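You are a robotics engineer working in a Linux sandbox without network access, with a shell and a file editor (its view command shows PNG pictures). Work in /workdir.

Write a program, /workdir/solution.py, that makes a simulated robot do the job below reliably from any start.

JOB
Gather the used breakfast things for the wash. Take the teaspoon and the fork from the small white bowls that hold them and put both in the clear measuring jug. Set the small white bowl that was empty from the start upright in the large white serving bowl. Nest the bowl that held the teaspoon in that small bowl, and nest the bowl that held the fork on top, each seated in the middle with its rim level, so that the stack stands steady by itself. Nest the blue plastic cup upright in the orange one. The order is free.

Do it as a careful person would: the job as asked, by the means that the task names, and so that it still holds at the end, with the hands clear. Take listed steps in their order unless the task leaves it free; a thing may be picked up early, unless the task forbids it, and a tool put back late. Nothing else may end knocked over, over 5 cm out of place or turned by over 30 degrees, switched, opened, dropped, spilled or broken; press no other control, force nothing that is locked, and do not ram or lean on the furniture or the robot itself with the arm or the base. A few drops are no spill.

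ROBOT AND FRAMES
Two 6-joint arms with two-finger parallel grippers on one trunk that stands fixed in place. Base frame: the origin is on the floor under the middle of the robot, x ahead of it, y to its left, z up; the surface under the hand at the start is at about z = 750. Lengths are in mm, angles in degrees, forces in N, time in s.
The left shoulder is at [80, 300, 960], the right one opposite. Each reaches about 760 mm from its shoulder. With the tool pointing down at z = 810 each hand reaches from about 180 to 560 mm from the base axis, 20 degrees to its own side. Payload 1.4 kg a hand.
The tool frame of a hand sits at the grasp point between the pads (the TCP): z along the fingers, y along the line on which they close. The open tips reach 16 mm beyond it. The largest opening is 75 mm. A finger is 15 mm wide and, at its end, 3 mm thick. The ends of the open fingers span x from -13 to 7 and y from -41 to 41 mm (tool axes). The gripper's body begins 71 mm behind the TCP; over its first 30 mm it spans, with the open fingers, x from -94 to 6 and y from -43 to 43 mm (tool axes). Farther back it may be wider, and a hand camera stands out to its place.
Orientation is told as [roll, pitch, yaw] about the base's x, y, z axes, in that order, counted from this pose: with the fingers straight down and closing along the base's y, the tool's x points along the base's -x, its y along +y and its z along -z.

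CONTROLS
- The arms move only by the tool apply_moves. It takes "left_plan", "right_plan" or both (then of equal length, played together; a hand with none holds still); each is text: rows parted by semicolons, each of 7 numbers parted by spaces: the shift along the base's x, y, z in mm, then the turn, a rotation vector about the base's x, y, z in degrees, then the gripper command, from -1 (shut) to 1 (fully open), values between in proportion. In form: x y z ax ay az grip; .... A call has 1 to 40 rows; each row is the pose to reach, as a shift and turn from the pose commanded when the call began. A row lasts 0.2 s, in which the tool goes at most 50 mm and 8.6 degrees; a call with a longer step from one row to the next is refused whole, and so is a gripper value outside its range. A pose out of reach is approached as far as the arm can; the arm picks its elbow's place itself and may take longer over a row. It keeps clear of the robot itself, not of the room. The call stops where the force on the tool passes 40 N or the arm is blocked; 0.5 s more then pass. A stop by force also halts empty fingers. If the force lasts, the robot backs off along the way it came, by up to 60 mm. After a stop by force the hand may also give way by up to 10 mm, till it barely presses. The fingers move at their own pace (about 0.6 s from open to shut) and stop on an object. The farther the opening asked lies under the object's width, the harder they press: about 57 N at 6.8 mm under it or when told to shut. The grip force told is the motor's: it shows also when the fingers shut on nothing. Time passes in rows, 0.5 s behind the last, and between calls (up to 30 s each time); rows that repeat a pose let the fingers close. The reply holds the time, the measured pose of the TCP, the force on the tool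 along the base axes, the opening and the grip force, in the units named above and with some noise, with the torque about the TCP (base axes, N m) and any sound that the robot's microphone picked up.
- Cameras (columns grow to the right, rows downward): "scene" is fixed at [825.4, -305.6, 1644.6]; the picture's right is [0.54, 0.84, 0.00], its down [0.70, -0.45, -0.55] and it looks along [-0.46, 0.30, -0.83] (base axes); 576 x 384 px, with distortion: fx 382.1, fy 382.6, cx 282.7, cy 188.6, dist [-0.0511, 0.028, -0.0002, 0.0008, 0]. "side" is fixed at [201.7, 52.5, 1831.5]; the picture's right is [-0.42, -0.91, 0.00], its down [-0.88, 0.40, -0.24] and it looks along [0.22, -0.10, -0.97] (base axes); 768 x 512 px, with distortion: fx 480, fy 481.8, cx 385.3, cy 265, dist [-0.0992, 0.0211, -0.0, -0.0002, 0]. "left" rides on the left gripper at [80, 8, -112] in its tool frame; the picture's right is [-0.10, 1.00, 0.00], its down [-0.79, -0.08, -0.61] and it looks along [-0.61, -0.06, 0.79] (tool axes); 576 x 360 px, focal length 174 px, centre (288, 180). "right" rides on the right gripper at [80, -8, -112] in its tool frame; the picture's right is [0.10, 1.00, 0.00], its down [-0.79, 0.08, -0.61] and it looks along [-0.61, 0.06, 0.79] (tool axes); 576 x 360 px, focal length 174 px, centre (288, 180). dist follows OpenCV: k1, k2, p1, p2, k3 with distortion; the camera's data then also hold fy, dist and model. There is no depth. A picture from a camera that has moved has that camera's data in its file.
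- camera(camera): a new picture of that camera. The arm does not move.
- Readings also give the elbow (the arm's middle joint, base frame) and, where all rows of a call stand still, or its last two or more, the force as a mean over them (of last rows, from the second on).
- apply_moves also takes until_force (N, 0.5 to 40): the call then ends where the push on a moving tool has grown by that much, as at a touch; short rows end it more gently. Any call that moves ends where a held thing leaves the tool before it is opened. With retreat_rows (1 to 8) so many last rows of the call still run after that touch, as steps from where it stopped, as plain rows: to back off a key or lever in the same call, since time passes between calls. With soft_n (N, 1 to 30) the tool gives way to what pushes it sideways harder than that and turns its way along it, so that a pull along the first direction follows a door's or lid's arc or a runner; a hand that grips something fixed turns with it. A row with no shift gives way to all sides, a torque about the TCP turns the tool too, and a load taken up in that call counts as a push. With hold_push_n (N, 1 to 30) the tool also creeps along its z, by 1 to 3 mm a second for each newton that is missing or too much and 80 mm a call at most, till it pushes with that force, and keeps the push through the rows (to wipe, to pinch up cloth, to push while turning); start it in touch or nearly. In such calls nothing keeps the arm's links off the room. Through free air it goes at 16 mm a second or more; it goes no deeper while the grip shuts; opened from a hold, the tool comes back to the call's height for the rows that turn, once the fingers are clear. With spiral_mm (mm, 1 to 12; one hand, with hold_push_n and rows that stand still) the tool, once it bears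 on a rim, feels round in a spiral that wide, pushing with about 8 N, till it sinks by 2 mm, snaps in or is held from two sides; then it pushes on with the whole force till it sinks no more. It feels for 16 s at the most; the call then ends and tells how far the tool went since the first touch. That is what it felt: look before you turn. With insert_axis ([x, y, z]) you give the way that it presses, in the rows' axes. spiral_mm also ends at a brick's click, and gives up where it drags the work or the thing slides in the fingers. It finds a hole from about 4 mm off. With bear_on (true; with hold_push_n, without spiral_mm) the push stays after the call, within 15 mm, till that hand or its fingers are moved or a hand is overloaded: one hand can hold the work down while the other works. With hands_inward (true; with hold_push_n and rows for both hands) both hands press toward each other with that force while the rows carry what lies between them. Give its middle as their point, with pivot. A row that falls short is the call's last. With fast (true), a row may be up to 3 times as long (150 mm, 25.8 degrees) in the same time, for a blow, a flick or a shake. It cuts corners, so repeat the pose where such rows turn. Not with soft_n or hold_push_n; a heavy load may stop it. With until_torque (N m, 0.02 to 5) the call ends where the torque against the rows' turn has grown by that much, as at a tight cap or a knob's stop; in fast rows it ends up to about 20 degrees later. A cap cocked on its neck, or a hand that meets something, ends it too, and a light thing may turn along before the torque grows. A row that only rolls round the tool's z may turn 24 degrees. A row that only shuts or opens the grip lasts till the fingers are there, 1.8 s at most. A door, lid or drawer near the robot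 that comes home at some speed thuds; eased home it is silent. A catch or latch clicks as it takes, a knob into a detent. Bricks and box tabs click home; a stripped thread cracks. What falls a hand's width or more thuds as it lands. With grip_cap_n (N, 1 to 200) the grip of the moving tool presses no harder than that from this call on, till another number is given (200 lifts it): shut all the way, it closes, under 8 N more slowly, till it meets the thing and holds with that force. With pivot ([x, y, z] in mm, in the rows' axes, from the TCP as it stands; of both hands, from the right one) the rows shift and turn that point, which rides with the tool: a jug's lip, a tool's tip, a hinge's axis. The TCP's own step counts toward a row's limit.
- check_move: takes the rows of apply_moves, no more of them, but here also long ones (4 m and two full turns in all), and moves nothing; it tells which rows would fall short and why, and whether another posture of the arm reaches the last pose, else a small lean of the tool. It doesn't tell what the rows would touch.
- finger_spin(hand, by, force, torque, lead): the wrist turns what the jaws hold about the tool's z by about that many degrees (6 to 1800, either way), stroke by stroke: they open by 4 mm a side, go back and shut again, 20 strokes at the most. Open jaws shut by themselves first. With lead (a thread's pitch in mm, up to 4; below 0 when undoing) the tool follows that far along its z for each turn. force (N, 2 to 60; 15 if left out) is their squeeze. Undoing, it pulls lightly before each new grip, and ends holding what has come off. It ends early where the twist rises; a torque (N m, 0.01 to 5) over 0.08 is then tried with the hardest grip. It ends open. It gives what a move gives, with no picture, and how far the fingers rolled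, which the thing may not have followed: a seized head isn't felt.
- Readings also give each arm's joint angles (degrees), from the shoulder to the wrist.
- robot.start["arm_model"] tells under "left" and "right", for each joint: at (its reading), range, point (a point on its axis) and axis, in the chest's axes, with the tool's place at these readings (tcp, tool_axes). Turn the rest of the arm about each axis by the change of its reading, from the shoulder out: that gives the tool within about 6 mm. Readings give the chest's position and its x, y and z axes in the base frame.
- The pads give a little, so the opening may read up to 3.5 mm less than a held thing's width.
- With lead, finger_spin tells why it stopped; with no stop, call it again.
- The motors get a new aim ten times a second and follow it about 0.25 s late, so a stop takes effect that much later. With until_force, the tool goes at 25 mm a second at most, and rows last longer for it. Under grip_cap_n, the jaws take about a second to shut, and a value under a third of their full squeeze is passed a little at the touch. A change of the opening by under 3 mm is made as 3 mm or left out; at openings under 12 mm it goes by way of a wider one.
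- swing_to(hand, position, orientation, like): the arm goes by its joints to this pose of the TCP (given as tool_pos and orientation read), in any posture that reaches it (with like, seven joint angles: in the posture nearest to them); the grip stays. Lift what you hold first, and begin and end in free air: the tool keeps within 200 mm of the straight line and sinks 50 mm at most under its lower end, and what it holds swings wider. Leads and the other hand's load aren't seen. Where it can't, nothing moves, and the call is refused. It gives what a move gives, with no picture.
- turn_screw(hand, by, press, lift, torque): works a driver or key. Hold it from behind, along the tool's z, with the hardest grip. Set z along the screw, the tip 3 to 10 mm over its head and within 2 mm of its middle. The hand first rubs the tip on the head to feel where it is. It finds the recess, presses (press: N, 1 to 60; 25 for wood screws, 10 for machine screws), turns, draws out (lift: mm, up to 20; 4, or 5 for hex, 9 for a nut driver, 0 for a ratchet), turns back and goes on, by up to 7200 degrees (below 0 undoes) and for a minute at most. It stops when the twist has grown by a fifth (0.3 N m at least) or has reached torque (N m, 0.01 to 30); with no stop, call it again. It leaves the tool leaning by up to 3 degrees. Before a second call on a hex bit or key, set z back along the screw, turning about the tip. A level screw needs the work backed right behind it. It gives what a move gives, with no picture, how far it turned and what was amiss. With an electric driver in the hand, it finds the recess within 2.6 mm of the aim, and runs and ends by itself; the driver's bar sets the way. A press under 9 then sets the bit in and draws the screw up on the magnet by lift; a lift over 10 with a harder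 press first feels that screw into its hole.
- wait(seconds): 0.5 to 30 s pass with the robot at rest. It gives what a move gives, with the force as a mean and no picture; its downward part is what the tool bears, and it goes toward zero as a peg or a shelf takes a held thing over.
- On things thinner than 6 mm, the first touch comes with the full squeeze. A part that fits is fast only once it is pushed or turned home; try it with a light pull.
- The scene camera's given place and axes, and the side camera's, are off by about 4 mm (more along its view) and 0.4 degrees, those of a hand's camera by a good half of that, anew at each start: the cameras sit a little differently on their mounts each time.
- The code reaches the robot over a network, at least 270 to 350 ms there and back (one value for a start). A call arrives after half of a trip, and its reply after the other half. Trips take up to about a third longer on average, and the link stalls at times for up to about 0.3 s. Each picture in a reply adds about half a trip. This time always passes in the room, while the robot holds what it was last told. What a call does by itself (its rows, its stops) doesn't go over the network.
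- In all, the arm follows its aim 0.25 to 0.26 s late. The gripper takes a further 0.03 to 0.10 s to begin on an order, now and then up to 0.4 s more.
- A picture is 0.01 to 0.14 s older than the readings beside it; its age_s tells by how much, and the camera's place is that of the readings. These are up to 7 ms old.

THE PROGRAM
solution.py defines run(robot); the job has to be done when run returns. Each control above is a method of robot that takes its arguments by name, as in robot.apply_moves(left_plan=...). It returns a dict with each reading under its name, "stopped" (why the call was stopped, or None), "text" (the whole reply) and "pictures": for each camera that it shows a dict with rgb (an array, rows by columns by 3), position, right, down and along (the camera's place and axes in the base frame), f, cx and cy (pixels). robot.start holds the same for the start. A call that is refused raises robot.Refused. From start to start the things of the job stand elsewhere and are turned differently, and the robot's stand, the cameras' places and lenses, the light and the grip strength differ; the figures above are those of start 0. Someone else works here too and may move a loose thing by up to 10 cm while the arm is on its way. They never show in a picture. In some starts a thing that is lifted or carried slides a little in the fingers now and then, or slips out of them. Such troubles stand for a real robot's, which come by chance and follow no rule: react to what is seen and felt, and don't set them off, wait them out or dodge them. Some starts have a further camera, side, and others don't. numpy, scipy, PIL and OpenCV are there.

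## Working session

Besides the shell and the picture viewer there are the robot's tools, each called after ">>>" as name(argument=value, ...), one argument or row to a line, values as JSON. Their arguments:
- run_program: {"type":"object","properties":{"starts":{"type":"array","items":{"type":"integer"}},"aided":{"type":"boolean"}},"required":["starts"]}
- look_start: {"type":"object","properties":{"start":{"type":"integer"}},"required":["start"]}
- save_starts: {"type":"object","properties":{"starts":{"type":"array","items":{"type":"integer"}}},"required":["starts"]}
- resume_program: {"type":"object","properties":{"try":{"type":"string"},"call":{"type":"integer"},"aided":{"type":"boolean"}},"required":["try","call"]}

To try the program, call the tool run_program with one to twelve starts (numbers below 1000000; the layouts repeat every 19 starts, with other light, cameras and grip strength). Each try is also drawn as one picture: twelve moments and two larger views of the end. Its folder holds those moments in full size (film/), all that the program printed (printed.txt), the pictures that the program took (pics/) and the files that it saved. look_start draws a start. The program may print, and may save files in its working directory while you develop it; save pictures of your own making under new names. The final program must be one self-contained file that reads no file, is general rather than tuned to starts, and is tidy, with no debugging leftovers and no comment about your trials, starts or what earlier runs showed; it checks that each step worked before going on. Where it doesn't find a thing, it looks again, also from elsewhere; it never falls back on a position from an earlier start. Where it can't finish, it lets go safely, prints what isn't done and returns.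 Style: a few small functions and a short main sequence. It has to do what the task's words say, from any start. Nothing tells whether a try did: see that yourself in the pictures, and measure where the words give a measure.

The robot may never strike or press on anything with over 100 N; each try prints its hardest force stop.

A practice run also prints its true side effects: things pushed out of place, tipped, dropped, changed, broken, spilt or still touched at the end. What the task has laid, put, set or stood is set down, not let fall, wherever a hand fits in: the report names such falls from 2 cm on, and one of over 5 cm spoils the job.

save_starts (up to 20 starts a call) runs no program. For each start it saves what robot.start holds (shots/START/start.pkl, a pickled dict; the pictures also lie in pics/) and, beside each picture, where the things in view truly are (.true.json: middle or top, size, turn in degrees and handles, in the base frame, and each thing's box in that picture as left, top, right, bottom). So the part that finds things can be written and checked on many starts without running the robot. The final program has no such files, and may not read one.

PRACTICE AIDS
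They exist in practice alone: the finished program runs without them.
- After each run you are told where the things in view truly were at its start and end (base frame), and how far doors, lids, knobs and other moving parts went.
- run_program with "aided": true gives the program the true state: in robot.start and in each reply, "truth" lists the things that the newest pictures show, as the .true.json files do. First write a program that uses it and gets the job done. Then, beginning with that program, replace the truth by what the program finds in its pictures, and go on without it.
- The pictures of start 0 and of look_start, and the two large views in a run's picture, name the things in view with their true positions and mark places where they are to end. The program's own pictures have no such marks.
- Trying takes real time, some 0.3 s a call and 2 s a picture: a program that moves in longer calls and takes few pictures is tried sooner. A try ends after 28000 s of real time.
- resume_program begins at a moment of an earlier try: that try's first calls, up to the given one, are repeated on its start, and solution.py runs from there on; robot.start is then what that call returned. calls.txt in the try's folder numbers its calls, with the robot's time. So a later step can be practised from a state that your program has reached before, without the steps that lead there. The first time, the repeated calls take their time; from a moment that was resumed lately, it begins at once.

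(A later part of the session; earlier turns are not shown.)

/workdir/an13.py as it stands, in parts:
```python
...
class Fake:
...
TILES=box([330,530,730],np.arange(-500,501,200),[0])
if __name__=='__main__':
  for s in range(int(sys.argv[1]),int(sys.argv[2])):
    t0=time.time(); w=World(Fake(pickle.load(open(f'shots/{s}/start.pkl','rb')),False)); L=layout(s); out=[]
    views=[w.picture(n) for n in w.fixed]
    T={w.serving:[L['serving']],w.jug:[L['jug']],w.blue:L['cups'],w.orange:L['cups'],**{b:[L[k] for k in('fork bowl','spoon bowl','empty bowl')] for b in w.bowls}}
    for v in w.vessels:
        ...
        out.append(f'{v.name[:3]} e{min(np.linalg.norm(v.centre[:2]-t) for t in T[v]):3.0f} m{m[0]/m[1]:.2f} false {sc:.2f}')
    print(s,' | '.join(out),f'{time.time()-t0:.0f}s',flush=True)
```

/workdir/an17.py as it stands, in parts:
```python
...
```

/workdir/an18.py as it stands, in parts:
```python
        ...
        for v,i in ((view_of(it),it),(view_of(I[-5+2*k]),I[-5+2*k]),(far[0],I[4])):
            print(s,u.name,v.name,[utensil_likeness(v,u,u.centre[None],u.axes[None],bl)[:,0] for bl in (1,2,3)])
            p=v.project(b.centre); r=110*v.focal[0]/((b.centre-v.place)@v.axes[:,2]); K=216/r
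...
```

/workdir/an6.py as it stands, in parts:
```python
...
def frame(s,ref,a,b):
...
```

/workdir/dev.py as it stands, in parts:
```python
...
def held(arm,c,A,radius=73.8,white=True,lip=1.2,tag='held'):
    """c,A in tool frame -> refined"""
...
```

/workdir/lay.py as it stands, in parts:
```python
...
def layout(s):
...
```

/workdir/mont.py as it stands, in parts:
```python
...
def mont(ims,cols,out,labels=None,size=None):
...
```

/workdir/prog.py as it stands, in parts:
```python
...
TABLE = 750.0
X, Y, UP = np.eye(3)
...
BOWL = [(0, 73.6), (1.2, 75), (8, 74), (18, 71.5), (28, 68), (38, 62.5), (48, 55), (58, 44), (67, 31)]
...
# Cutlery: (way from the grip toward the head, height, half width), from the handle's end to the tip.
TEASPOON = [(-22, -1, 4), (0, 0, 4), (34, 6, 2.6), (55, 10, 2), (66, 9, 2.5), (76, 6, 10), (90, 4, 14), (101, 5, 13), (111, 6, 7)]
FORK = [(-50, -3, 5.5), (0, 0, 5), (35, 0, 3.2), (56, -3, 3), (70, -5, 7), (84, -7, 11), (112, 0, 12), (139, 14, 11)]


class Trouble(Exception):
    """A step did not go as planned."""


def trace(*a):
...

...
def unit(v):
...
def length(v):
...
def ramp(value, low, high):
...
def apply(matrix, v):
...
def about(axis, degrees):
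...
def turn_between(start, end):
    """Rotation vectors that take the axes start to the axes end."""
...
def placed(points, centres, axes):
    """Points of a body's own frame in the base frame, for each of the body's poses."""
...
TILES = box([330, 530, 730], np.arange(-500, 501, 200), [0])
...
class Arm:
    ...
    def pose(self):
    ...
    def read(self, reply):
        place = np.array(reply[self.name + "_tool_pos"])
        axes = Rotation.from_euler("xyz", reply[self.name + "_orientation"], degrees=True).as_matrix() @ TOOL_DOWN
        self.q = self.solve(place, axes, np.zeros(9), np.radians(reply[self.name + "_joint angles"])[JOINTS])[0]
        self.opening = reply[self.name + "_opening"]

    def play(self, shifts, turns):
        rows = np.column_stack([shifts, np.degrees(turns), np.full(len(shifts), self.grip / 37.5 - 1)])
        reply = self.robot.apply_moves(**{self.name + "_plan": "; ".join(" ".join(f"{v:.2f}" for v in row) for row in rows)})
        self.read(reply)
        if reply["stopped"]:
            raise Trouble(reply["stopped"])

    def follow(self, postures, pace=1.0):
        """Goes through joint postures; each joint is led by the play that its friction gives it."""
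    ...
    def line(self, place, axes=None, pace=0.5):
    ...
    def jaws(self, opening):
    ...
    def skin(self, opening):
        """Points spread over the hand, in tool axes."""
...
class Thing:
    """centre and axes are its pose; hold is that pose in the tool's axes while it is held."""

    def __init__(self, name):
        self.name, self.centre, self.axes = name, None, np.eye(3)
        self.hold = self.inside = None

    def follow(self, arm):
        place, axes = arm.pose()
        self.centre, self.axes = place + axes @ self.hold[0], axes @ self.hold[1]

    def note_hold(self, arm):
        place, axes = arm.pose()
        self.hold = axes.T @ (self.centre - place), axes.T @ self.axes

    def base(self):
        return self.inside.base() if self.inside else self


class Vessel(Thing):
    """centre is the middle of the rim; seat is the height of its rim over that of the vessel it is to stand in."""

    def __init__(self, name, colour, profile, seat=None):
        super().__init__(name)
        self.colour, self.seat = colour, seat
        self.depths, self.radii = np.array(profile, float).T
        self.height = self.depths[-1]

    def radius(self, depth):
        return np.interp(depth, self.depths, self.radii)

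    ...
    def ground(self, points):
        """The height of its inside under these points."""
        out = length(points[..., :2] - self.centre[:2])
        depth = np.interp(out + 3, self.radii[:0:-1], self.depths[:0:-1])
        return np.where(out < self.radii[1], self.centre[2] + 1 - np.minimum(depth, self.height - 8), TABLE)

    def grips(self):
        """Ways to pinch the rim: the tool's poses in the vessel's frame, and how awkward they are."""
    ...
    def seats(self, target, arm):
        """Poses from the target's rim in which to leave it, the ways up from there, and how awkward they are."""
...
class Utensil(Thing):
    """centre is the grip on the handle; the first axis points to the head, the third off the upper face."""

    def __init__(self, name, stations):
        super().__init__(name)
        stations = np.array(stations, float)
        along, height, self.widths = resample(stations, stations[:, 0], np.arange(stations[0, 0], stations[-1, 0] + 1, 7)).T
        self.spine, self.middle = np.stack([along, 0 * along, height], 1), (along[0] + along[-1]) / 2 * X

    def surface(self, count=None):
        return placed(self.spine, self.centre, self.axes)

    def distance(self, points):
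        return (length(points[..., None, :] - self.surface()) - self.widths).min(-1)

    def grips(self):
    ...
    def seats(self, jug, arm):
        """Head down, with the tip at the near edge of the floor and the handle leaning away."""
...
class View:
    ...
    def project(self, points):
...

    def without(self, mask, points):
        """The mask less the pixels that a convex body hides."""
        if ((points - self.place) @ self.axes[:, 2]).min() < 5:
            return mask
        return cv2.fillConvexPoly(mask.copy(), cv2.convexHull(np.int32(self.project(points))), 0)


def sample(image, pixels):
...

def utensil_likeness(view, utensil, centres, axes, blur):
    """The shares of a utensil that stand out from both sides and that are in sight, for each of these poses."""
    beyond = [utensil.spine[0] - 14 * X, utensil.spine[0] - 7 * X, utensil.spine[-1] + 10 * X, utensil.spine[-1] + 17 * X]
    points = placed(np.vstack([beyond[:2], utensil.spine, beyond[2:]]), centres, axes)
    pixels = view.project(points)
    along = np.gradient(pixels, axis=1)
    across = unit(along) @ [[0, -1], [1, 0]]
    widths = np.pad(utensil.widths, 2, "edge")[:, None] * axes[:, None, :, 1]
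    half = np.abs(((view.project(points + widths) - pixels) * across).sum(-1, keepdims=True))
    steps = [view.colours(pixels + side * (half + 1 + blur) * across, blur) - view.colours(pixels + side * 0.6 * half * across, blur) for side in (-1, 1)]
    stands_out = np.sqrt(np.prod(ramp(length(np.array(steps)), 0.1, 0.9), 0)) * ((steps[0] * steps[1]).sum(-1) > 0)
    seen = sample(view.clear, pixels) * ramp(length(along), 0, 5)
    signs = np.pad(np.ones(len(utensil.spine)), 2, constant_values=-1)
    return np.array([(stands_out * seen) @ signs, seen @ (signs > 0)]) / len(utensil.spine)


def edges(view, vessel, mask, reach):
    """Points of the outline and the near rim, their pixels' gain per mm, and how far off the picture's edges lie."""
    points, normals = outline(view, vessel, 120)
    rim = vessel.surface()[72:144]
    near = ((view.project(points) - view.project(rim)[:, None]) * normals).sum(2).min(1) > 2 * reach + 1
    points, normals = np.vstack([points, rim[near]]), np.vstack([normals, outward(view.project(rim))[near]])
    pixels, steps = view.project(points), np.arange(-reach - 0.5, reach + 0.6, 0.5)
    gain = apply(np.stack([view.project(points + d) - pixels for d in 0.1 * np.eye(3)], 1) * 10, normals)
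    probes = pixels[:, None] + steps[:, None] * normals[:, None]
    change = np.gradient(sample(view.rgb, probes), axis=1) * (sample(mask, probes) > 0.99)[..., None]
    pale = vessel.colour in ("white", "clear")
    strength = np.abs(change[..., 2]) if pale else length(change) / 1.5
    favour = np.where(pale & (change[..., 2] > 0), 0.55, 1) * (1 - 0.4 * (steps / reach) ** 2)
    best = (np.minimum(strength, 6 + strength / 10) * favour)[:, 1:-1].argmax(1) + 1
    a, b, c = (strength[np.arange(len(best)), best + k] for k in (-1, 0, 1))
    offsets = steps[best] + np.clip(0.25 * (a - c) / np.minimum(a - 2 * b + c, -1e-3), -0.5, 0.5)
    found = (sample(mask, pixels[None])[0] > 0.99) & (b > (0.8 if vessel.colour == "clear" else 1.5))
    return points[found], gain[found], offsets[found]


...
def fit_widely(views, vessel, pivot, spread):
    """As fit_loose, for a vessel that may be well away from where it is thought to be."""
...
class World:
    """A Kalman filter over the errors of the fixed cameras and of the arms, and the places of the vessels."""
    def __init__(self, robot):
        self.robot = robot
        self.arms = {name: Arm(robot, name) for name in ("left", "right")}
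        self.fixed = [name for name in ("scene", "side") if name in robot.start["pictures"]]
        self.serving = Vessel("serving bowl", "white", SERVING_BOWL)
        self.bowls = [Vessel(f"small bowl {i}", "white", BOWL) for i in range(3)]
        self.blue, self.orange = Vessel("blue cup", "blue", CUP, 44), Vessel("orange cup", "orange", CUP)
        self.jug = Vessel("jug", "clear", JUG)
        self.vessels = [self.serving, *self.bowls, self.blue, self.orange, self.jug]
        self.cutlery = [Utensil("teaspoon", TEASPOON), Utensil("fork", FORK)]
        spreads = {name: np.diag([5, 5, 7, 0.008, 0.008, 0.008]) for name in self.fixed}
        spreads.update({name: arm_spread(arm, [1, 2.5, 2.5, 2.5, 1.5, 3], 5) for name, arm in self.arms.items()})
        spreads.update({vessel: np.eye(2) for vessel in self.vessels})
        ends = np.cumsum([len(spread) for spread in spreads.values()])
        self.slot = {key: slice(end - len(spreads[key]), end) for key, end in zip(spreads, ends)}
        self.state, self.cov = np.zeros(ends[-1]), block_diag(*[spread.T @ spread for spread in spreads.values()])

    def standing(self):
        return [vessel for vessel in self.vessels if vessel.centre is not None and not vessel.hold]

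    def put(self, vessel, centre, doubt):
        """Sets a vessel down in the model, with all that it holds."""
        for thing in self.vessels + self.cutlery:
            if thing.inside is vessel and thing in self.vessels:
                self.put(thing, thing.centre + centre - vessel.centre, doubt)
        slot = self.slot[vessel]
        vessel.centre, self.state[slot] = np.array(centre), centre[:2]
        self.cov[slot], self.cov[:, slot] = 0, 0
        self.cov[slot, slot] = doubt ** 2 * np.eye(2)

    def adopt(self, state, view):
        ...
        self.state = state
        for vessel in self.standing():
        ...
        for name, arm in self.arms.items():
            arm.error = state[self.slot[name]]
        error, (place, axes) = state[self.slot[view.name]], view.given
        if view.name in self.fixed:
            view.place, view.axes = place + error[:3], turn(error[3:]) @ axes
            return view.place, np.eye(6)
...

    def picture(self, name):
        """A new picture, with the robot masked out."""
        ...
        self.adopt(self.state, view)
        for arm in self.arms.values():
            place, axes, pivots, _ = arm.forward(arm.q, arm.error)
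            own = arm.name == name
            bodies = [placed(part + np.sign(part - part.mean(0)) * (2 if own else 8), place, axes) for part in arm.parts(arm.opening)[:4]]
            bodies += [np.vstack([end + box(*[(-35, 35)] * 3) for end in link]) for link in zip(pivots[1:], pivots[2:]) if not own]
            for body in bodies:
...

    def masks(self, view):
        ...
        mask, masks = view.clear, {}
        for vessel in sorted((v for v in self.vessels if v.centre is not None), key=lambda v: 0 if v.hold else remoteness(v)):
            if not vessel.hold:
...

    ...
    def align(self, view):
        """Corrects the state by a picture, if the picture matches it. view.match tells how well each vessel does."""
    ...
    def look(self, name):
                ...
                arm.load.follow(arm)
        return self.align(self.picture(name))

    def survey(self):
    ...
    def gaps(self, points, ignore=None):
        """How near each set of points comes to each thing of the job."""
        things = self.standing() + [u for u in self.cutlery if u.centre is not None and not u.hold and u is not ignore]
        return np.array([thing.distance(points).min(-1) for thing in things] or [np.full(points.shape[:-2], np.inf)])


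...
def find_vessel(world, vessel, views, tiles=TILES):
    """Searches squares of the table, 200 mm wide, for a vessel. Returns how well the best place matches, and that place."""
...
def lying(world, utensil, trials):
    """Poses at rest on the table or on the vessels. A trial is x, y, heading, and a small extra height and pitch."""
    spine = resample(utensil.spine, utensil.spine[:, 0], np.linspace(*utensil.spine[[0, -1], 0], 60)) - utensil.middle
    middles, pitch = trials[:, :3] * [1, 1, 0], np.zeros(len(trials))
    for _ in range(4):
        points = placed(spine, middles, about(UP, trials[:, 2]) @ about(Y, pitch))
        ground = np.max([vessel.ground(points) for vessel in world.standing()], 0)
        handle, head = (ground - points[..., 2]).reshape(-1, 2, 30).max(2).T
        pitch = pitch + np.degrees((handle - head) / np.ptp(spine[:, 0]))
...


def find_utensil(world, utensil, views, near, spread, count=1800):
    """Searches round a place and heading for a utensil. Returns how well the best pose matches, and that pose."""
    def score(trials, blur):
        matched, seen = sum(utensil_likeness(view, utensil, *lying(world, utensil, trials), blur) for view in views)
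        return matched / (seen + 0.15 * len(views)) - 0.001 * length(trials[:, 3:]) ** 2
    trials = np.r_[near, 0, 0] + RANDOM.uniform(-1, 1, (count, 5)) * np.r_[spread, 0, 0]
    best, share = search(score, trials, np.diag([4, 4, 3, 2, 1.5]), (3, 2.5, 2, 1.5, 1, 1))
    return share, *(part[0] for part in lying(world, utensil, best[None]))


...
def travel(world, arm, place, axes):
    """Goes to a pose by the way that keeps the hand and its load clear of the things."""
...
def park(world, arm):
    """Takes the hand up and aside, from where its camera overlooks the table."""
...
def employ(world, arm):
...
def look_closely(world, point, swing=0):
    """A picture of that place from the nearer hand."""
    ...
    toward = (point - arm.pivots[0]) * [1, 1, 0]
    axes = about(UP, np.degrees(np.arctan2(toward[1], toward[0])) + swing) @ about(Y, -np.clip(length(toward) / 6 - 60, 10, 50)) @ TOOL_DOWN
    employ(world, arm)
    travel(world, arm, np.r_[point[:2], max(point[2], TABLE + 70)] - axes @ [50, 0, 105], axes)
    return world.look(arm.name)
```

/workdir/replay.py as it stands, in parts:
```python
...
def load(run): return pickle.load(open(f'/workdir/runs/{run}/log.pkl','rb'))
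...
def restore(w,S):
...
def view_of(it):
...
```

View /workdir/viz/c.png

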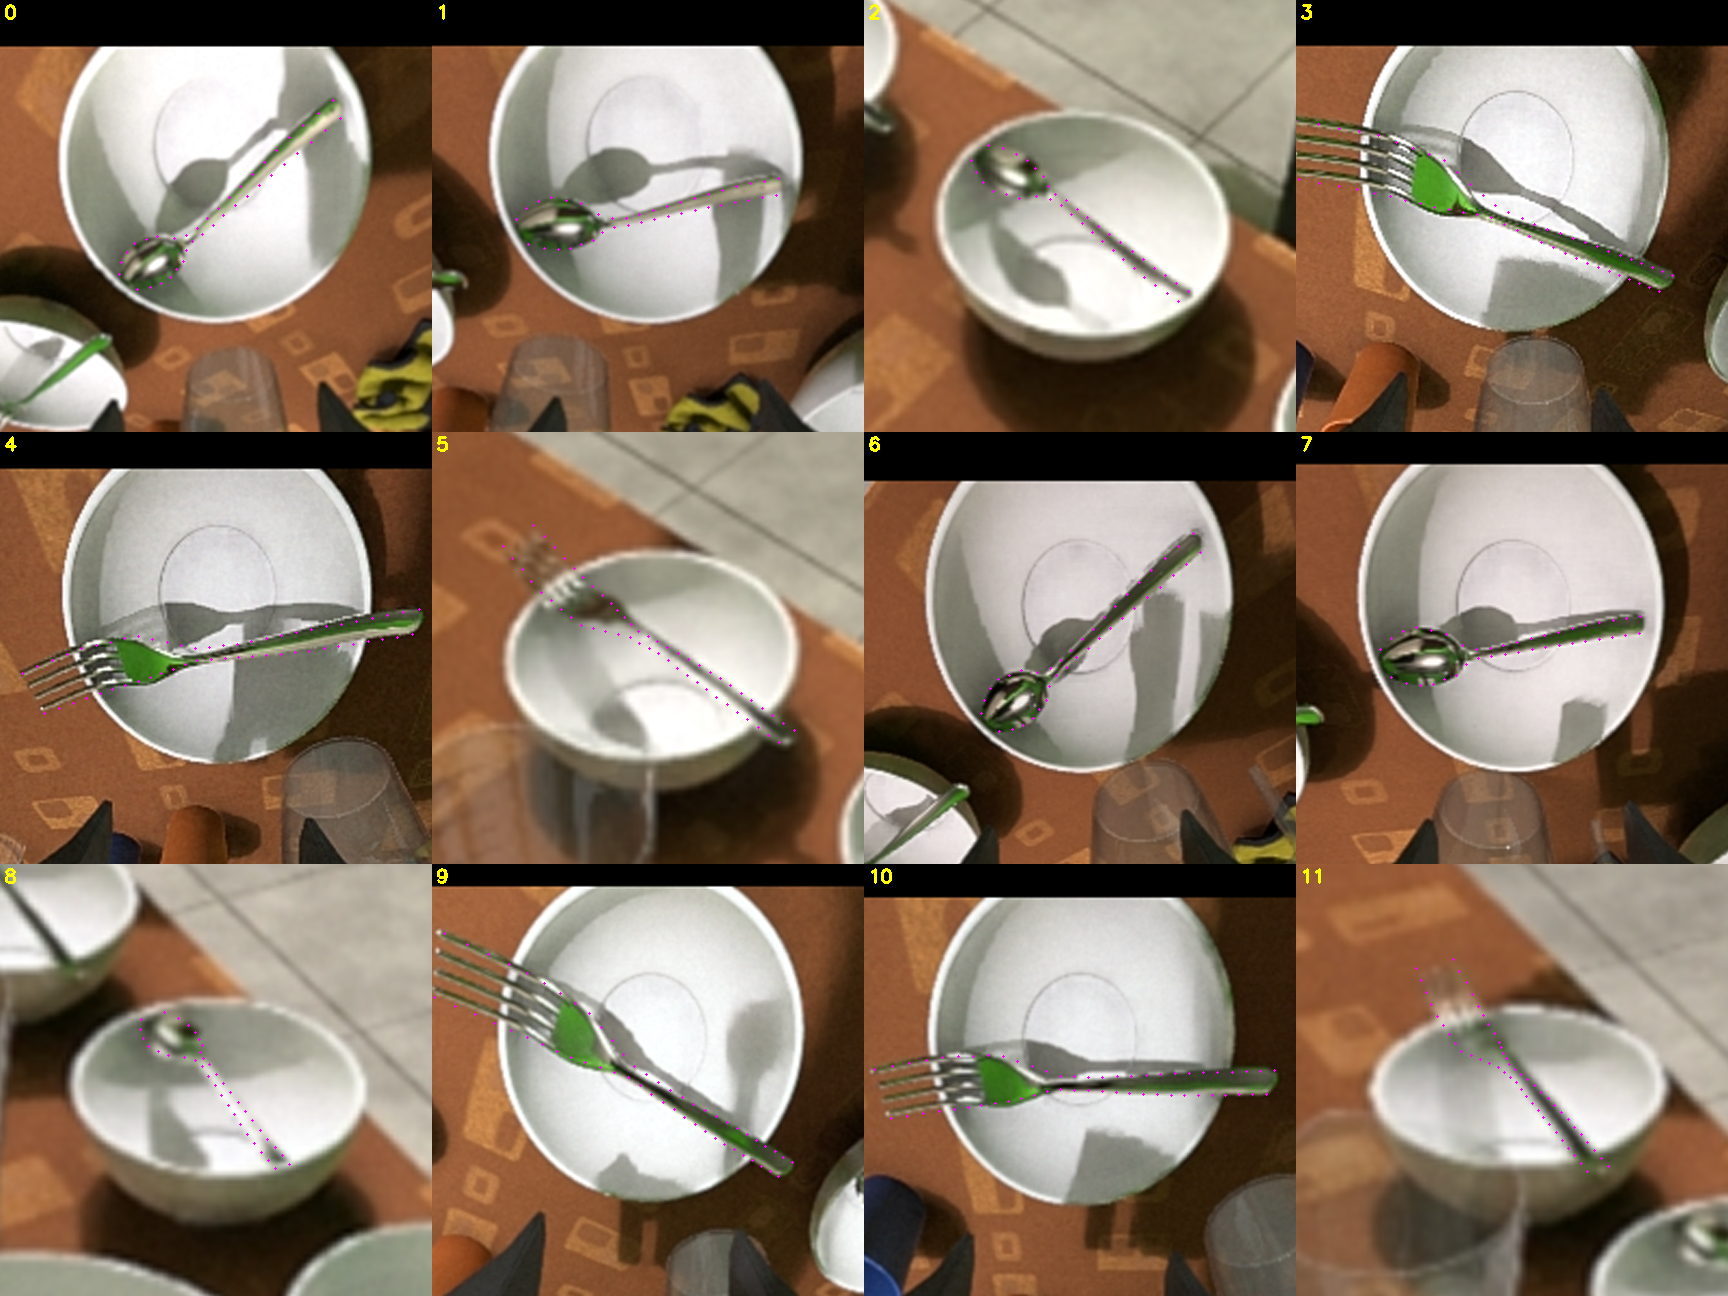

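```bash
cd /workdir && python3 - <<'EOF'
s=open('prog.py').read()
a=s.index('def utensil_likeness('); b=s.index('def edges(')
s=s[:a]+'''def utensil_likeness(view, utensil, centres, axes, blur):
    """How much of a utensil's outline lies along edges that end with it, and how much is in sight, for each pose."""
    starts, ends = (view.project(placed(points, centres, axes)) for points in utensil.strokes)
    x, y = np.moveaxis(unit(ends - starts), -1, 0)
    grain, middles = view.grain((starts + ends) / 2, blur), (starts + ends) / 2
    seen = sample(view.clear, middles) * ramp(length(ends - starts), 0, 4)
    along = grain[..., 0] * (y * y - x * x) - grain[..., 1] * 2 * x * y
    along = np.where(utensil.worth > 0, along, np.maximum(along, 0))
    return np.array([(along * seen) @ utensil.worth, seen @ np.maximum(utensil.worth, 0)]) / len(utensil.worth)


'''+s[b:]
s=s.replace('''        self.spine, self.middle = np.stack([along, 0 * along, height], 1), (along[0] + along[-1]) / 2 * X
''','''        self.spine, self.middle = np.stack([along, 0 * along, height], 1), (along[0] + along[-1]) / 2 * X
        sides = [self.spine + np.outer(side * self.widths, Y) for side in (-1, 1)]
        border = np.vstack([sides[0], sides[1][::-1]])
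        beyond = np.array([side[end] + way * gap * X for side in sides for end, way in ((0, -1), (-1, 1)) for gap in (8, 14)])
        self.strokes = np.vstack([border, beyond - 2.5 * X]), np.vstack([np.roll(border, 1, 0), beyond + 2.5 * X])
        self.worth = np.r_[np.ones(len(border)), -np.ones(len(beyond))]
''')
s=s.replace("np.arange(stations[0, 0], stations[-1, 0] + 1, 7)","np.linspace(*stations[[0, -1], 0], 30)")
s=s.replace('''    def without(self, mask, points):''','''    def grain(self, pixels, blur):
        """The direction across the edges there, as a vector of twice its angle that is near 1 long on a clear edge."""
        if -blur not in self.blurred:
            down, right = np.gradient(np.log(self.rgb + 10), axis=(0, 1))
            field = np.stack([right ** 2 - down ** 2, 2 * right * down], -1).sum(2) / ((right ** 2 + down ** 2).sum(2, keepdims=True) + 0.01)
            self.blurred[-blur] = cv2.GaussianBlur(field, (0, 0), blur)
        return sample(self.blurred[-blur], pixels)

    def without(self, mask, points):''')
s=s.replace("TEASPOON = [(-22, -1, 4), (0, 0, 4), (34, 6, 2.6), (55, 10, 2), (66, 9, 2.5), (76, 6, 10), (90, 4, 14), (101, 5, 13), (111, 6, 7)]",
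"TEASPOON = [(-24, -1, 4), (0, 0, 4), (34, 6, 2.6), (55, 10, 2), (68, 9, 2.5), (76, 7, 10), (90, 6, 14), (103, 6, 12), (114, 7, 4)]")
s=s.replace("FORK = [(-50, -3, 5.5), (0, 0, 5), (35, 0, 3.2), (56, -3, 3), (70, -5, 7), (84, -7, 11), (112, 0, 12), (139, 14, 11)]",
"FORK = [(-52, -3, 5.5), (0, 0, 5), (35, 0, 3.2), (58, -3, 3), (70, -5, 7), (84, -6, 11), (112, 1, 12), (142, 15, 10)]")
s=s.replace("np.linspace(*utensil.spine[[0, -1], 0], 60)) - utensil.middle","np.linspace(*utensil.spine[[0, -1], 0], 60)) - utensil.middle")
s=s.replace("depth = np.interp(out + 3, self.radii[:0:-1]","depth = np.interp(out + 4, self.radii[:0:-1]")
s=s.replace("np.diag([4, 4, 3, 2, 1.5]), (3, 2.5, 2, 1.5, 1, 1))","np.diag([4, 4, 3, 2, 2]), (3, 2.5, 2, 1.5, 1, 0.7, 0.7))")
open('prog.py','w').write(s)
EOF
sed -i 's/for bl in (1,2,3)/for bl in (.7,1.5,3)/' an18.py; python3 an18.py | head -16; (OMP_NUM_THREADS=1 python3 an17.py 0 1 2 4 > a.txt 2>&1 &  OMP_NUM_THREADS=1 python3 an17.py 9 13 15 21 > b.txt 2>&1; wait); cat a.txt b.txt
```

```text
0 teaspoon left [array([0.52, 0.87]), array([0.44, 0.87]), array([0.34, 0.87])]
0 teaspoon left [array([0.61, 0.88]), array([0.5 , 0.88]), array([0.4 , 0.88])]
0 teaspoon scene [array([0.27, 0.39]), array([0.21, 0.39]), array([0.12, 0.39])]
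[[  0.    44.95 -10.33]]
0 fork right [array([0.53, 0.88]), array([0.47, 0.88]), array([0.38, 0.88])]
0 fork right [array([0.49, 0.88]), array([0.42, 0.88]), array([0.34, 0.88])]
0 fork scene [array([0.24, 0.61]), array([0.19, 0.61]), array([0.12, 0.61])]
[[ 0.   44.96  1.3 ]]
1 teaspoon left [array([0.4 , 0.86]), array([0.39, 0.86]), array([0.33, 0.86])]
1 teaspoon left [array([0.45, 0.88]), array([0.38, 0.88]), array([0.29, 0.88])]
1 teaspoon scene [array([0.22, 0.46]), array([0.18, 0.46]), array([0.12, 0.46])]
[[  0.    44.95 -10.33]]
1 fork right [array([0.47, 0.88]), array([0.42, 0.88]), array([0.37, 0.88])]
1 fork right [array([0.4 , 0.88]), array([0.37, 0.88]), array([0.32, 0.88])]
1 fork scene [array([0.12, 0.55]), array([0.1 , 0.55]), array([0.05, 0.55])]
[[ 0.   44.96  1.3 ]]
0 te 0.12 | fo 0.09 | te 0.53 [ -0.  44. -12.] -90 1 | fo 0.31 | te 0.41 | fo 0.43 [ 0. 44.  4.] -89 -1 12s
1 te 0.16 | fo 0.14 | te 0.41 [-1. 44. -9.] -90 -0 | fo 0.24 | te 0.39 | fo 0.32 [-1. 45.  5.] -90 -1 12s
2 te 0.11 | fo 0.08 | te 0.52 [ -1.  44. -11.] -89 1 | fo 0.31 | te 0.43 | fo 0.41 [ 0. 44.  3.] -89 -1 12s
4 te 0.12 | fo 0.08 | te 0.52 [ -1.  44. -11.] -89 1 | fo 0.29 | te 0.42 | fo 0.41 [-0. 41.  5.] -89 -1 12s
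9 te 0.13 | fo 0.08 | te 0.43 [ -0.  44. -10.] -89 0 | fo 0.25 | te 0.45 | fo 0.41 [-0. 41.  5.] -89 -2 12s
13 te 0.18 | fo 0.12 | te 0.48 [ -1.  44. -10.] -89 0 | fo 0.24 | te 0.37 | fo 0.35 [ 0. 43.  2.] -90 0 12s
15 te 0.07 | fo 0.08 | te 0.52 [  1.  44. -13.] -90 2 | fo 0.27 | te 0.43 | fo 0.41 [ 0. 41.  3.] -89 -1 12s
21 te 0.13 | fo 0.10 | te 0.46 [-1. 44. -9.] -89 -1 | fo 0.30 | te 0.43 | fo 0.40 [ 0. 43.  3.] -89 -1 12s
```

```bash
cd /workdir
python3 - <<'EOF'
s=open('prog.py').read()
def rep(a,b,n=1):
    global s
    assert s.count(a)>=1,a
    s=s.replace(a,b)
rep('''    """centre and axes are its pose; hold is that pose in the tool's axes while it is held."""''','''    """centre and axes are its pose; while it is held, hold is the tool's pose in its frame."""''')
rep('''        self.centre, self.axes = place + axes @ self.hold[0], axes @ self.hold[1]
''','''        self.axes = axes @ self.hold[1].T
        self.centre = place - self.axes @ self.hold[0]
''')
rep('''        self.hold = axes.T @ (self.centre - place), axes.T @ self.axes
''','''        self.hold = self.axes.T @ (place - self.centre), self.axes.T @ axes
''')
rep('''        self.opening = reply[self.name + "_opening"]
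''','''        self.opening = reply[self.name + "_opening"]
        if self.load:
            self.load.follow(self)
''')
rep('''        if reply["stopped"]:
            raise Trouble(reply["stopped"])
''','''        if self.load and (self.opening < 0.8 or "left the tool" in str(reply["stopped"])):
            lost, self.load = self.load, None
            lost.hold, lost.lost = None, True
            raise Trouble(f"the {lost.name} is not in the fingers")
        if reply["stopped"]:
            raise Trouble(reply["stopped"])
''')
rep('''        self.hold = self.inside = None
''','''        self.hold, self.inside, self.lost = None, None, True
''')
rep('''            arm.error = state[self.slot[name]]
''','''            arm.error = state[self.slot[name]]
            if arm.load:
                arm.load.follow(arm)
''')
rep('''        for arm in self.arms.values():
            if arm.load:
                arm.load.follow(arm)
        return self.align(self.picture(name))
''','''        return self.align(self.picture(name))
''')
rep('''        return [vessel for vessel in self.vessels if vessel.centre is not None and not vessel.hold]
''','''        return [vessel for vessel in self.vessels if not vessel.lost and not vessel.hold]
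''')
rep('''        for thing in self.vessels + self.cutlery:
            if thing.inside is vessel and thing in self.vessels:
                self.put(thing, thing.centre + centre - vessel.centre, doubt)
        slot = self.slot[vessel]
        vessel.centre, self.state[slot] = np.array(centre), centre[:2]
''','''        for inner in self.vessels:
            if inner.inside is vessel:
                self.put(inner, inner.centre + centre - vessel.centre, doubt)
        for utensil in self.cutlery:
            if utensil.inside is vessel:
                utensil.centre = utensil.centre + centre - vessel.centre
        slot = self.slot[vessel]
        vessel.centre, vessel.lost, self.state[slot] = np.array(centre), False, centre[:2]
''')
rep('''(v for v in self.vessels if v.centre is not None), key''','''(v for v in self.vessels if not v.lost), key''')
rep('''[u for u in self.cutlery if u.centre is not None and not u.hold and u is not ignore]''','''[u for u in self.cutlery if not u.lost and not u.hold and u is not ignore]''')
rep('''        self.bowls = [Vessel(f"small bowl {i}", "white", BOWL) for i in range(3)]''','''        self.bowls = [Vessel(f"small bowl {i}", "white", BOWL) for i in range(3)]''')
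rep('''class Vessel(Thing):
    """centre is the middle of the rim; seat is the height of its rim over that of the vessel it is to stand in."""
''','''class Vessel(Thing):
    """centre is the middle of the rim; seat is the height of its rim over that of the vessel it is to stand in."""
    open_to_take, open_to_leave = 34, 15
''')
rep('''third off the upper face."""

''','''third off the upper face."""
    open_to_take, open_to_leave = 30, 22

''')
rep('''        ground = np.max([vessel.ground(points) for vessel in world.standing()], 0)
''','''        ground = np.max([0 * points[..., 2] + TABLE] + [vessel.ground(points) for vessel in near], 0)
''')
rep('''    middles, pitch = trials[:, :3] * [1, 1, 0], np.zeros(len(trials))
''','''    middles, pitch = trials[:, :3] * [1, 1, 0], np.zeros(len(trials))
    near = [v for v in world.standing() if length(middles[:, :2] - v.centre[:2]).min() < v.radii[0] + np.ptp(spine[:, 0]) / 2]
''')
rep('''        matched, seen = sum(utensil_likeness(view, utensil, *lying(world, utensil, trials), blur) for view in views)
''','''        poses = lying(world, utensil, trials)
        matched, seen = sum(utensil_likeness(view, utensil, *poses, blur) for view in views)
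''')
rep('''    travel(world, arm, np.r_[point[:2], max(point[2], TABLE + 70)] - axes @ [50, 0, 105], axes)''','''    travel(world, arm, np.r_[point[:2], TABLE + 70] - axes @ [32, 0, 112], axes)''')
rep("np.clip(length(toward) / 6 - 60, 10, 50)","np.clip(length(toward) / 5 - 78, 10, 60)")
s+='''

# Finding

def settle(world, vessel, views, tiles):
    """Puts a vessel where the pictures show it best. Tells whether they show it well enough."""
    share, centre = find_vessel(world, vessel, views, tiles)
    trace("settle", vessel.name, share, centre, vessel.centre)
    if share < LEAST_SHARE[vessel.colour]:
        return False
    if vessel.lost or length(centre - vessel.centre) > 8:
        vessel.axes = np.eye(3)
        world.put(vessel, centre, 6)
    return True


def review(world):
    """Looks over the whole table and finds every vessel that stands on it."""
    for arm in world.arms.values():
        park(world, arm)
    if not world.standing():
        views = [world.picture(name) for name in world.fixed]
        for vessel in [world.serving, *world.bowls]:
            world.put(vessel, find_vessel(world, vessel, views)[1], 8)
    views = world.survey()
    for vessel in world.vessels:
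        if not vessel.hold and not vessel.inside:
            if vessel.lost or not settle(world, vessel, views, [vessel.centre]):
                vessel.lost = not settle(world, vessel, views, TILES)
    return views


def sort_bowls(world):
    """Finds the cutlery, and orders the bowls: the empty one, the teaspoon's, the fork's."""
    found = {}
    for bowl in sorted(world.bowls, key=lambda bowl: -bowl.centre[1]):
        views = [look_closely(world, bowl.centre, swing) for swing in (-15, 15)]
        for utensil in world.cutlery:
            found[utensil, bowl] = find_utensil(world, utensil, views, [*bowl.centre[:2], 0], [15, 15, 180])
            trace("cutlery", utensil.name, bowl.name, *found[utensil, bowl][:2])
    world.bowls = max(permutations(world.bowls), key=lambda order: sum(found[pair][0] for pair in zip(world.cutlery, order[1:])))
    for utensil, bowl in zip(world.cutlery, world.bowls[1:]):
        share, utensil.centre, utensil.axes = found[utensil, bowl]
        utensil.inside, utensil.lost = bowl, share < LEAST_SHARE["steel"]
    for bowl, seat in zip(world.bowls, (-24, 25, 25)):
        bowl.seat = seat


def track_utensil(world, utensil, views, spread):
    heading = np.degrees(np.arctan2(utensil.axes[1, 0], utensil.axes[0, 0]))
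    middle = utensil.centre + utensil.axes @ utensil.middle
    share, centre, axes = find_utensil(world, utensil, views, [*middle[:2], heading], spread, 600 if spread[2] < 30 else 12000)
    trace("track", utensil.name, share, centre, centre - utensil.centre, np.degrees(axes[2, 0]))
    utensil.lost = share < LEAST_SHARE["steel"]
    if not utensil.lost:
        utensil.centre, utensil.axes = centre, axes


def check_place(world, vessel, views):
    matched, seen = sum(view.match[vessel] for view in views)
    trace("check", vessel.name, matched, seen)
    if seen > 0.25 and matched < 0.25 * seen:
        raise Trouble(f"the {vessel.name} is not where it was")


def check_hold(arm, view):
    """Measures how a vessel lies in the fingers."""
    if isinstance(arm.load, Vessel):
        share = fit_widely([view], arm.load, arm.pose()[0], np.diag([2.5, 2.5, 2.5, 0.06, 0.06, 0.06]))
        trace("hold", share, arm.load.centre, np.degrees(arm.load.axes[:2, 2]))
        if share > 0.35:
            arm.load.note_hold(arm)
        arm.load.follow(arm)


# Taking and putting

def tool_pose(hold, centre, axes):
    return centre + apply(axes, hold[0]), axes @ hold[1]


def way_out(axes):
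    """The steepest way up between the pads."""
    return unit(UP - axes[..., 2, 1, None] * axes[..., 1])


def rate(world, arm, thing, places, axes, ways, opening):
    """How easily and how freely the hand gets to these poses along these ways."""
    slack = np.minimum(arm.slack(places, axes), arm.slack(places + ways, axes))
    score, near = np.minimum(slack, 16) + 2 * np.minimum(slack - 3, 0) - 300, slack > -12
    points = placed(arm.skin(opening), places[near], axes[near])
    points = np.concatenate([points + rise * unit(ways[near])[:, None] for rise in (0, 25, 60)], 1)
    floor = TABLE + 80 * ramp(length(points[..., :2] - places[near][:, None, :2]), 50, 130)
    gaps = np.vstack([world.gaps(points, thing), (points[..., 2] - floor).min(1)[None] / 3 + 6])
    score[near] += 300 - (np.maximum(16 - gaps, 0) + 3 * np.maximum(4 - gaps, 0)).sum(0)
    return score


def rate_seats(world, arm, thing, target, holds):
    offsets, seat_axes, ways, awkward = thing.seats(target, arm)
    places, axes = tool_pose(holds, target.centre + offsets, seat_axes)
    return rate(world, arm, thing, places, axes, ways + 0 * places, thing.open_to_leave) - awkward


def choose_grip(world, thing, target):
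    """The arm, the hold and the side that do best both for taking a thing and for leaving it in the target."""
    (places, axes, awkward), (sides, side_awkward), options = thing.grips(), thing.sides(), []
    holds = places[:, None], axes[:, None]
    take = tool_pose(holds, thing.centre, thing.axes @ sides)
    for arm in world.arms.values():
        takes = rate(world, arm, thing, *take, 80 * way_out(take[1]), thing.open_to_take) - side_awkward
        leaves = rate_seats(world, arm, thing, target, holds)
        total = takes.max(1) + leaves.max(1) - awkward
        best = total.argmax()
        trace("grip", arm.name, total[best], best, takes[best].argmax(), takes[best].max(), leaves[best].max())
        options.append((total[best], arm, (places[best], axes[best]), sides[takes[best].argmax()]))
    score, *choice = max(options, key=lambda option: option[0])
    if score < -200:
        raise Trouble(f"the {thing.name} is out of reach")
    return choice


def take(world, thing, target):
    arm, hold, side = choose_grip(world, thing, target)
    employ(world, arm)
    planned, axes = tool_pose(hold, thing.centre, thing.axes @ side)
    arm.grip, views = thing.open_to_take, []
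    travel(world, arm, planned + 80 * way_out(axes), axes)
    for gap in (45, 18, 0):
        views.append(world.look(arm.name))
        if isinstance(thing, Utensil):
            track_utensil(world, thing, views[-1:], [8, 8, 8])
        else:
            check_place(world, thing, views[-1:])
        place, axes = tool_pose(hold, thing.centre, thing.axes @ side)
        if thing.lost or length(place - planned) > 25:
            raise Trouble(f"the {thing.name} is not where it was")
        arm.line(place + gap * way_out(axes), axes)
    world.look(arm.name)
    trace("at", arm.pose()[0] - tool_pose(hold, thing.centre, thing.axes @ side)[0])
    arm.jaws(0)
    thing.hold, thing.inside, arm.load = hold, None, thing
    arm.line(arm.pose()[0] + 45 * UP)
    check_hold(arm, world.look(arm.name))
    arm.line(arm.pose()[0] + 40 * UP)


def put(world, arm, target):
    thing = arm.load
    offsets, seat_axes, ways, _ = thing.seats(target, arm)
    twist = length(turn_between(thing.axes, seat_axes))
    scores = rate_seats(world, arm, thing, target, thing.hold) - 2 * twist
    best = scores.argmax()
    trace("seat", best, scores[best])
    if scores[best] < -150:
        raise Trouble(f"the {target.name} is out of reach")
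    way, rise = ways[best] / ways[best, 2], ways[best, 2]

    def goal(gap):
        return tool_pose(thing.hold, target.centre + offsets[best] + gap * way, seat_axes[best])
    employ(world, arm)
    travel(world, arm, *goal(rise))
    check_place(world, target.base(), [world.look(name) for name in world.fixed + list(world.arms) if name != arm.name])
    for gap in (rise - 14, 0.5 * rise, 14, -9):
        check_hold(arm, world.look(arm.name))
        trace("off", arm.pose()[0] - goal(gap)[0])
        arm.line(*goal(gap), pace=0.35)
    check_hold(arm, world.look(arm.name))
    trace("down", arm.pose()[0] - goal(0)[0])
    thing.hold, thing.inside, arm.load = None, target, None
    thing.centre, thing.axes = target.centre + offsets[best], seat_axes[best]
    if isinstance(thing, Vessel):
        world.put(thing, thing.centre, 4)
    arm.jaws(thing.open_to_leave)
    place, axes = arm.pose()
    arm.line(place + 35 * way_out(axes))
    arm.line(arm.pose()[0] + 55 * UP)
    if isinstance(thing, Vessel):
        view = world.look(arm.name)
        share = fit_widely([view], thing, thing.centre, np.diag([4, 4, 3, 0.04, 0.04, 0.04]))
        trace("end", share, thing.centre - target.centre, np.degrees(thing.axes[:2, 2]))
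        world.put(thing, thing.centre, 2)


def back_off(world):
    for arm in world.arms.values():
        place, axes = arm.pose()
        if place[2] < 950:
            arm.line(place + 60 * way_out(axes))


def carry_out(world, thing, target):
    for _ in range(5):
        try:
            review(world)
            if thing.lost and isinstance(thing, Utensil):
                middle = thing.centre + thing.axes @ thing.middle
                track_utensil(world, thing, [look_closely(world, middle, swing) for swing in (-15, 15)], [100, 100, 180])
            if thing.lost or target.lost:
                continue
            if not thing.hold:
                take(world, thing, target)
            put(world, next(arm for arm in world.arms.values() if arm.load), target)
            return True
        except Trouble as trouble:
            trace("TROUBLE", trouble)
            back_off(world)


def run(robot):
    world = World(robot)
    review(world)
    sort_bowls(world)
    steps = [(utensil, world.jug) for utensil in world.cutlery]
    steps += [*zip(world.bowls, [world.serving, *world.bowls]), (world.blue, world.orange)]
    for thing, target in steps:
        trace("STEP", thing.name)
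        if not carry_out(world, thing, target):
            print("Not done:", thing.name)
            break
    review(world)
'''
rep('''class Trouble(Exception):''','''LEAST_SHARE = {"white": 0.35, "blue": 0.25, "orange": 0.25, "clear": 0.25, "steel": 0.22}


class Trouble(Exception):''')
rep('''(142, 15, 10)]


LEAST''','''(142, 15, 10)]
LEAST''')
open('prog.py','w').write(s)
EOF
cat > solution.py <<'EOF'
import sys
sys.path.insert(0,'/workdir')
import wrap
def run(robot): wrap.run(robot)
EOF
cat > an19.py <<'EOF'
# offline: plans on the true layouts
import sys,time,pickle,json,glob,numpy as np,prog as P
from prog import *
from an13 import Fake
from lay import layout
np.set_printoptions(precision=1,suppress=True,linewidth=200)
def world(s):
    w=World(Fake(pickle.load(open(f'shots/{s}/start.pkl','rb')),False)); L=layout(s)
    v=View('scene',w.robot.start['pictures']['scene']); cups=sorted(L['cups'],key=lambda c:-(sample(v.rgb,v.project(np.array([[[*c,810]]],float)))[0,0]@[-1,0,1]))
    for t,c in zip(w.vessels,[L['serving'],L['empty bowl'],L['spoon bowl'],L['fork bowl'],*cups,L['jug']]): w.put(t,np.r_[c,750+t.height],1)
    for u,b,z in zip(w.cutlery,w.bowls[1:],(-8,6)): u.centre,u.axes,u.lost=b.centre+[0,44,z],about(UP,-90),False
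    for b,seat in zip(w.bowls,(-24,25,25)): b.seat=seat
    return w,L
if __name__=='__main__':
  for s in range(int(sys.argv[1]),int(sys.argv[2])):
    w,L=world(s); t0=time.time(); out=[]; log=[]; P.trace=lambda *a:log.append(a)
    tum=[L['spoon bowl']+[230,-505],L['spoon bowl']+[242,-598]]
    for t,g in [(u,w.jug) for u in w.cutlery]+[*zip(w.bowls,[w.serving,*w.bowls]),(w.blue,w.orange)]:
        arm,hold,side=choose_grip(w,t,g); l=[x for x in log[-2:] if x[1]==arm.name][0]
        o,ax,ways,_=t.seats(g,arm); k=rate_seats(w,arm,t,g,hold).argmax(); info=''
        for pose in (tool_pose(hold,t.centre,t.axes@side),tool_pose(hold,g.centre+o[k],ax[k])):
            pts=placed(arm.skin(30),*pose); d=min(np.maximum(length(pts[:,:2]-c)-40,pts[:,2]-842).min() for c in tum)
            info+=f' {arm.slack(*pose):.0f}/{w.gaps(pts,t).min():.0f}'+(f'/T{d:.0f}' if d<30 else '')
        out.append(f'{arm.name[0]} g{l[3]} s{l[4]} {l[5]:.0f},{l[6]:.0f}{info}')
        t.centre,t.axes,t.inside=g.centre+o[k],ax[k],g
    print(s,' | '.join(out),f'{time.time()-t0:.0f}s',flush=True)
EOF
(OMP_NUM_THREADS=1 python3 an19.py 0 10 > a.txt 2>&1 &  OMP_NUM_THREADS=1 python3 an19.py 10 19 > b.txt 2>&1; wait); cat a.txt b.txt
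```

```text
10 r g8 s5 0,8 29/3 59/4 | r g16 s4 -4,16 32/4 50/13 | l g1 s19 8,7 17/6 24/3 | l g0 s7 8,5 49/6 41/12 | l g2 s10 4,5 12/6 37/12 | r g7 s23 6,14 41/5 37/27 16s
11 r g5 s6 -6,-0 34/3 56/4 | r g16 s5 -2,16 32/7 64/15 | l g0 s6 8,7 34/6 47/3 | l g0 s7 8,5 43/6 44/12 | l g1 s13 8,5 20/6 17/12 | r g6 s13 6,16 56/5 39/16 12s
12 r g0 s5 3,-33 30/4 52/-2 | r g13 s5 8,14 36/9 64/16 | l g0 s10 8,7 41/6 47/3 | l g0 s7 8,5 43/6 44/12 | l g1 s13 8,5 20/6 17/12 | r g9 s21 -2,8 43/5 31/27 10s
13 r g8 s5 0,8 33/3 43/4 | r g16 s4 -4,16 36/4 35/13 | l g1 s25 8,7 44/6 26/3 | l g0 s7 8,5 56/6 38/12 | l g0 s12 8,5 25/6 33/12 | r g2 s10 9,16 40/9 45/15 19s
14 r g5 s6 -6,2 34/3 57/4 | r g12 s5 1,8 38/8 63/7 | l g0 s10 8,7 41/6 47/3 | l g0 s7 8,5 43/6 44/12 | l g1 s13 8,5 20/6 17/12 | r g10 s12 -33,15 48/1 39/18 12s
15 l g12 s4 -1,8 15/3 60/7 | r g4 s5 6,-13 35/8 54/4 | l g0 s10 8,7 48/6 44/3 | l g1 s16 8,5 25/6 17/12 | l g1 s16 8,5 51/6 17/12 | r g6 s13 6,16 47/5 38/28 14s
16 l g13 s4 5,4 15/6 58/5 | r g13 s6 2,-4 34/7 56/3 | l g0 s10 8,7 48/6 44/3 | l g1 s16 8,5 25/6 17/12 | l g1 s13 8,5 27/6 17/12 | r g9 s23 -2,7 35/5 31/27 12s
17 r g0 s5 3,-28 30/4 59/-1 | r g16 s5 1,16 32/7 63/15 | l g0 s10 8,7 41/6 47/3 | l g0 s7 8,5 43/6 44/12 | l g1 s13 8,5 19/6 17/12 | r g9 s20 -2,2 45/5 30/14 11s
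18 l g13 s4 5,4 15/6 58/5 | r g13 s6 2,-4 34/7 56/3 | l g0 s10 8,7 48/6 44/3 | l g1 s16 8,5 25/6 17/12 | l g1 s13 8,5 27/6 17/12 | r g6 s14 6,11 58/5 35/28 11s
```

```bash
cd /workdir && cat a.txt; free -m; OMP_NUM_THREADS=1 /usr/bin/time -v python3 an19.py 0 3 2>&1 | egrep "Maxim|\|"
```

```text
               total        used        free      shared  buff/cache   available
Mem:            3984         307        3694          13         202        3677
Swap:              0           0           0
```

```bash
cd /workdir && cat > an20.py <<'EOF'
import numpy as np,cv2,sys
from replay import *
from prog import *
from lay import layout
ims=[];lab=[]
for s in (0,2,4,9,13):
    L=load(f'016_start{s}'); w=P.World(Fake(L)); T=layout(s); d=about(UP,T['jug yaw'])[:,0]; best=[]
    for it in L['items'][4:]:
        restore(w,it['after']); v=view_of(it)
        r,z=np.meshgrid(np.arange(-100,116,.5),np.arange(20,-160,-.5))
        px=v.project(w.jug.centre+r[...,None]*d+z[...,None]*UP)
        area=cv2.contourArea(np.float32([px[0,0],px[0,-1],px[-1,-1],px[-1,0]]))*sample(v.clear,px)[:,300:].mean()**3
        im=cv2.remap(np.ascontiguousarray(it['pic']['rgb'][...,::-1]),np.float32(px),None,cv2.INTER_CUBIC)
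        for a in range(0,432,40): im[::4,a]=(255,0,255)
        for a in range(0,360,40): im[a,::4]=(255,0,255)
        best.append((area,im,it['cam']))
    for a,im,c in sorted(best,key=lambda b:-b[0])[:2 if s<9 else 1]: ims.append(im); lab.append(f'{s}{c}')
mont(ims,4,'viz/c.png',lab)
EOF
python3 an20.py
```

```text
(no output)
```

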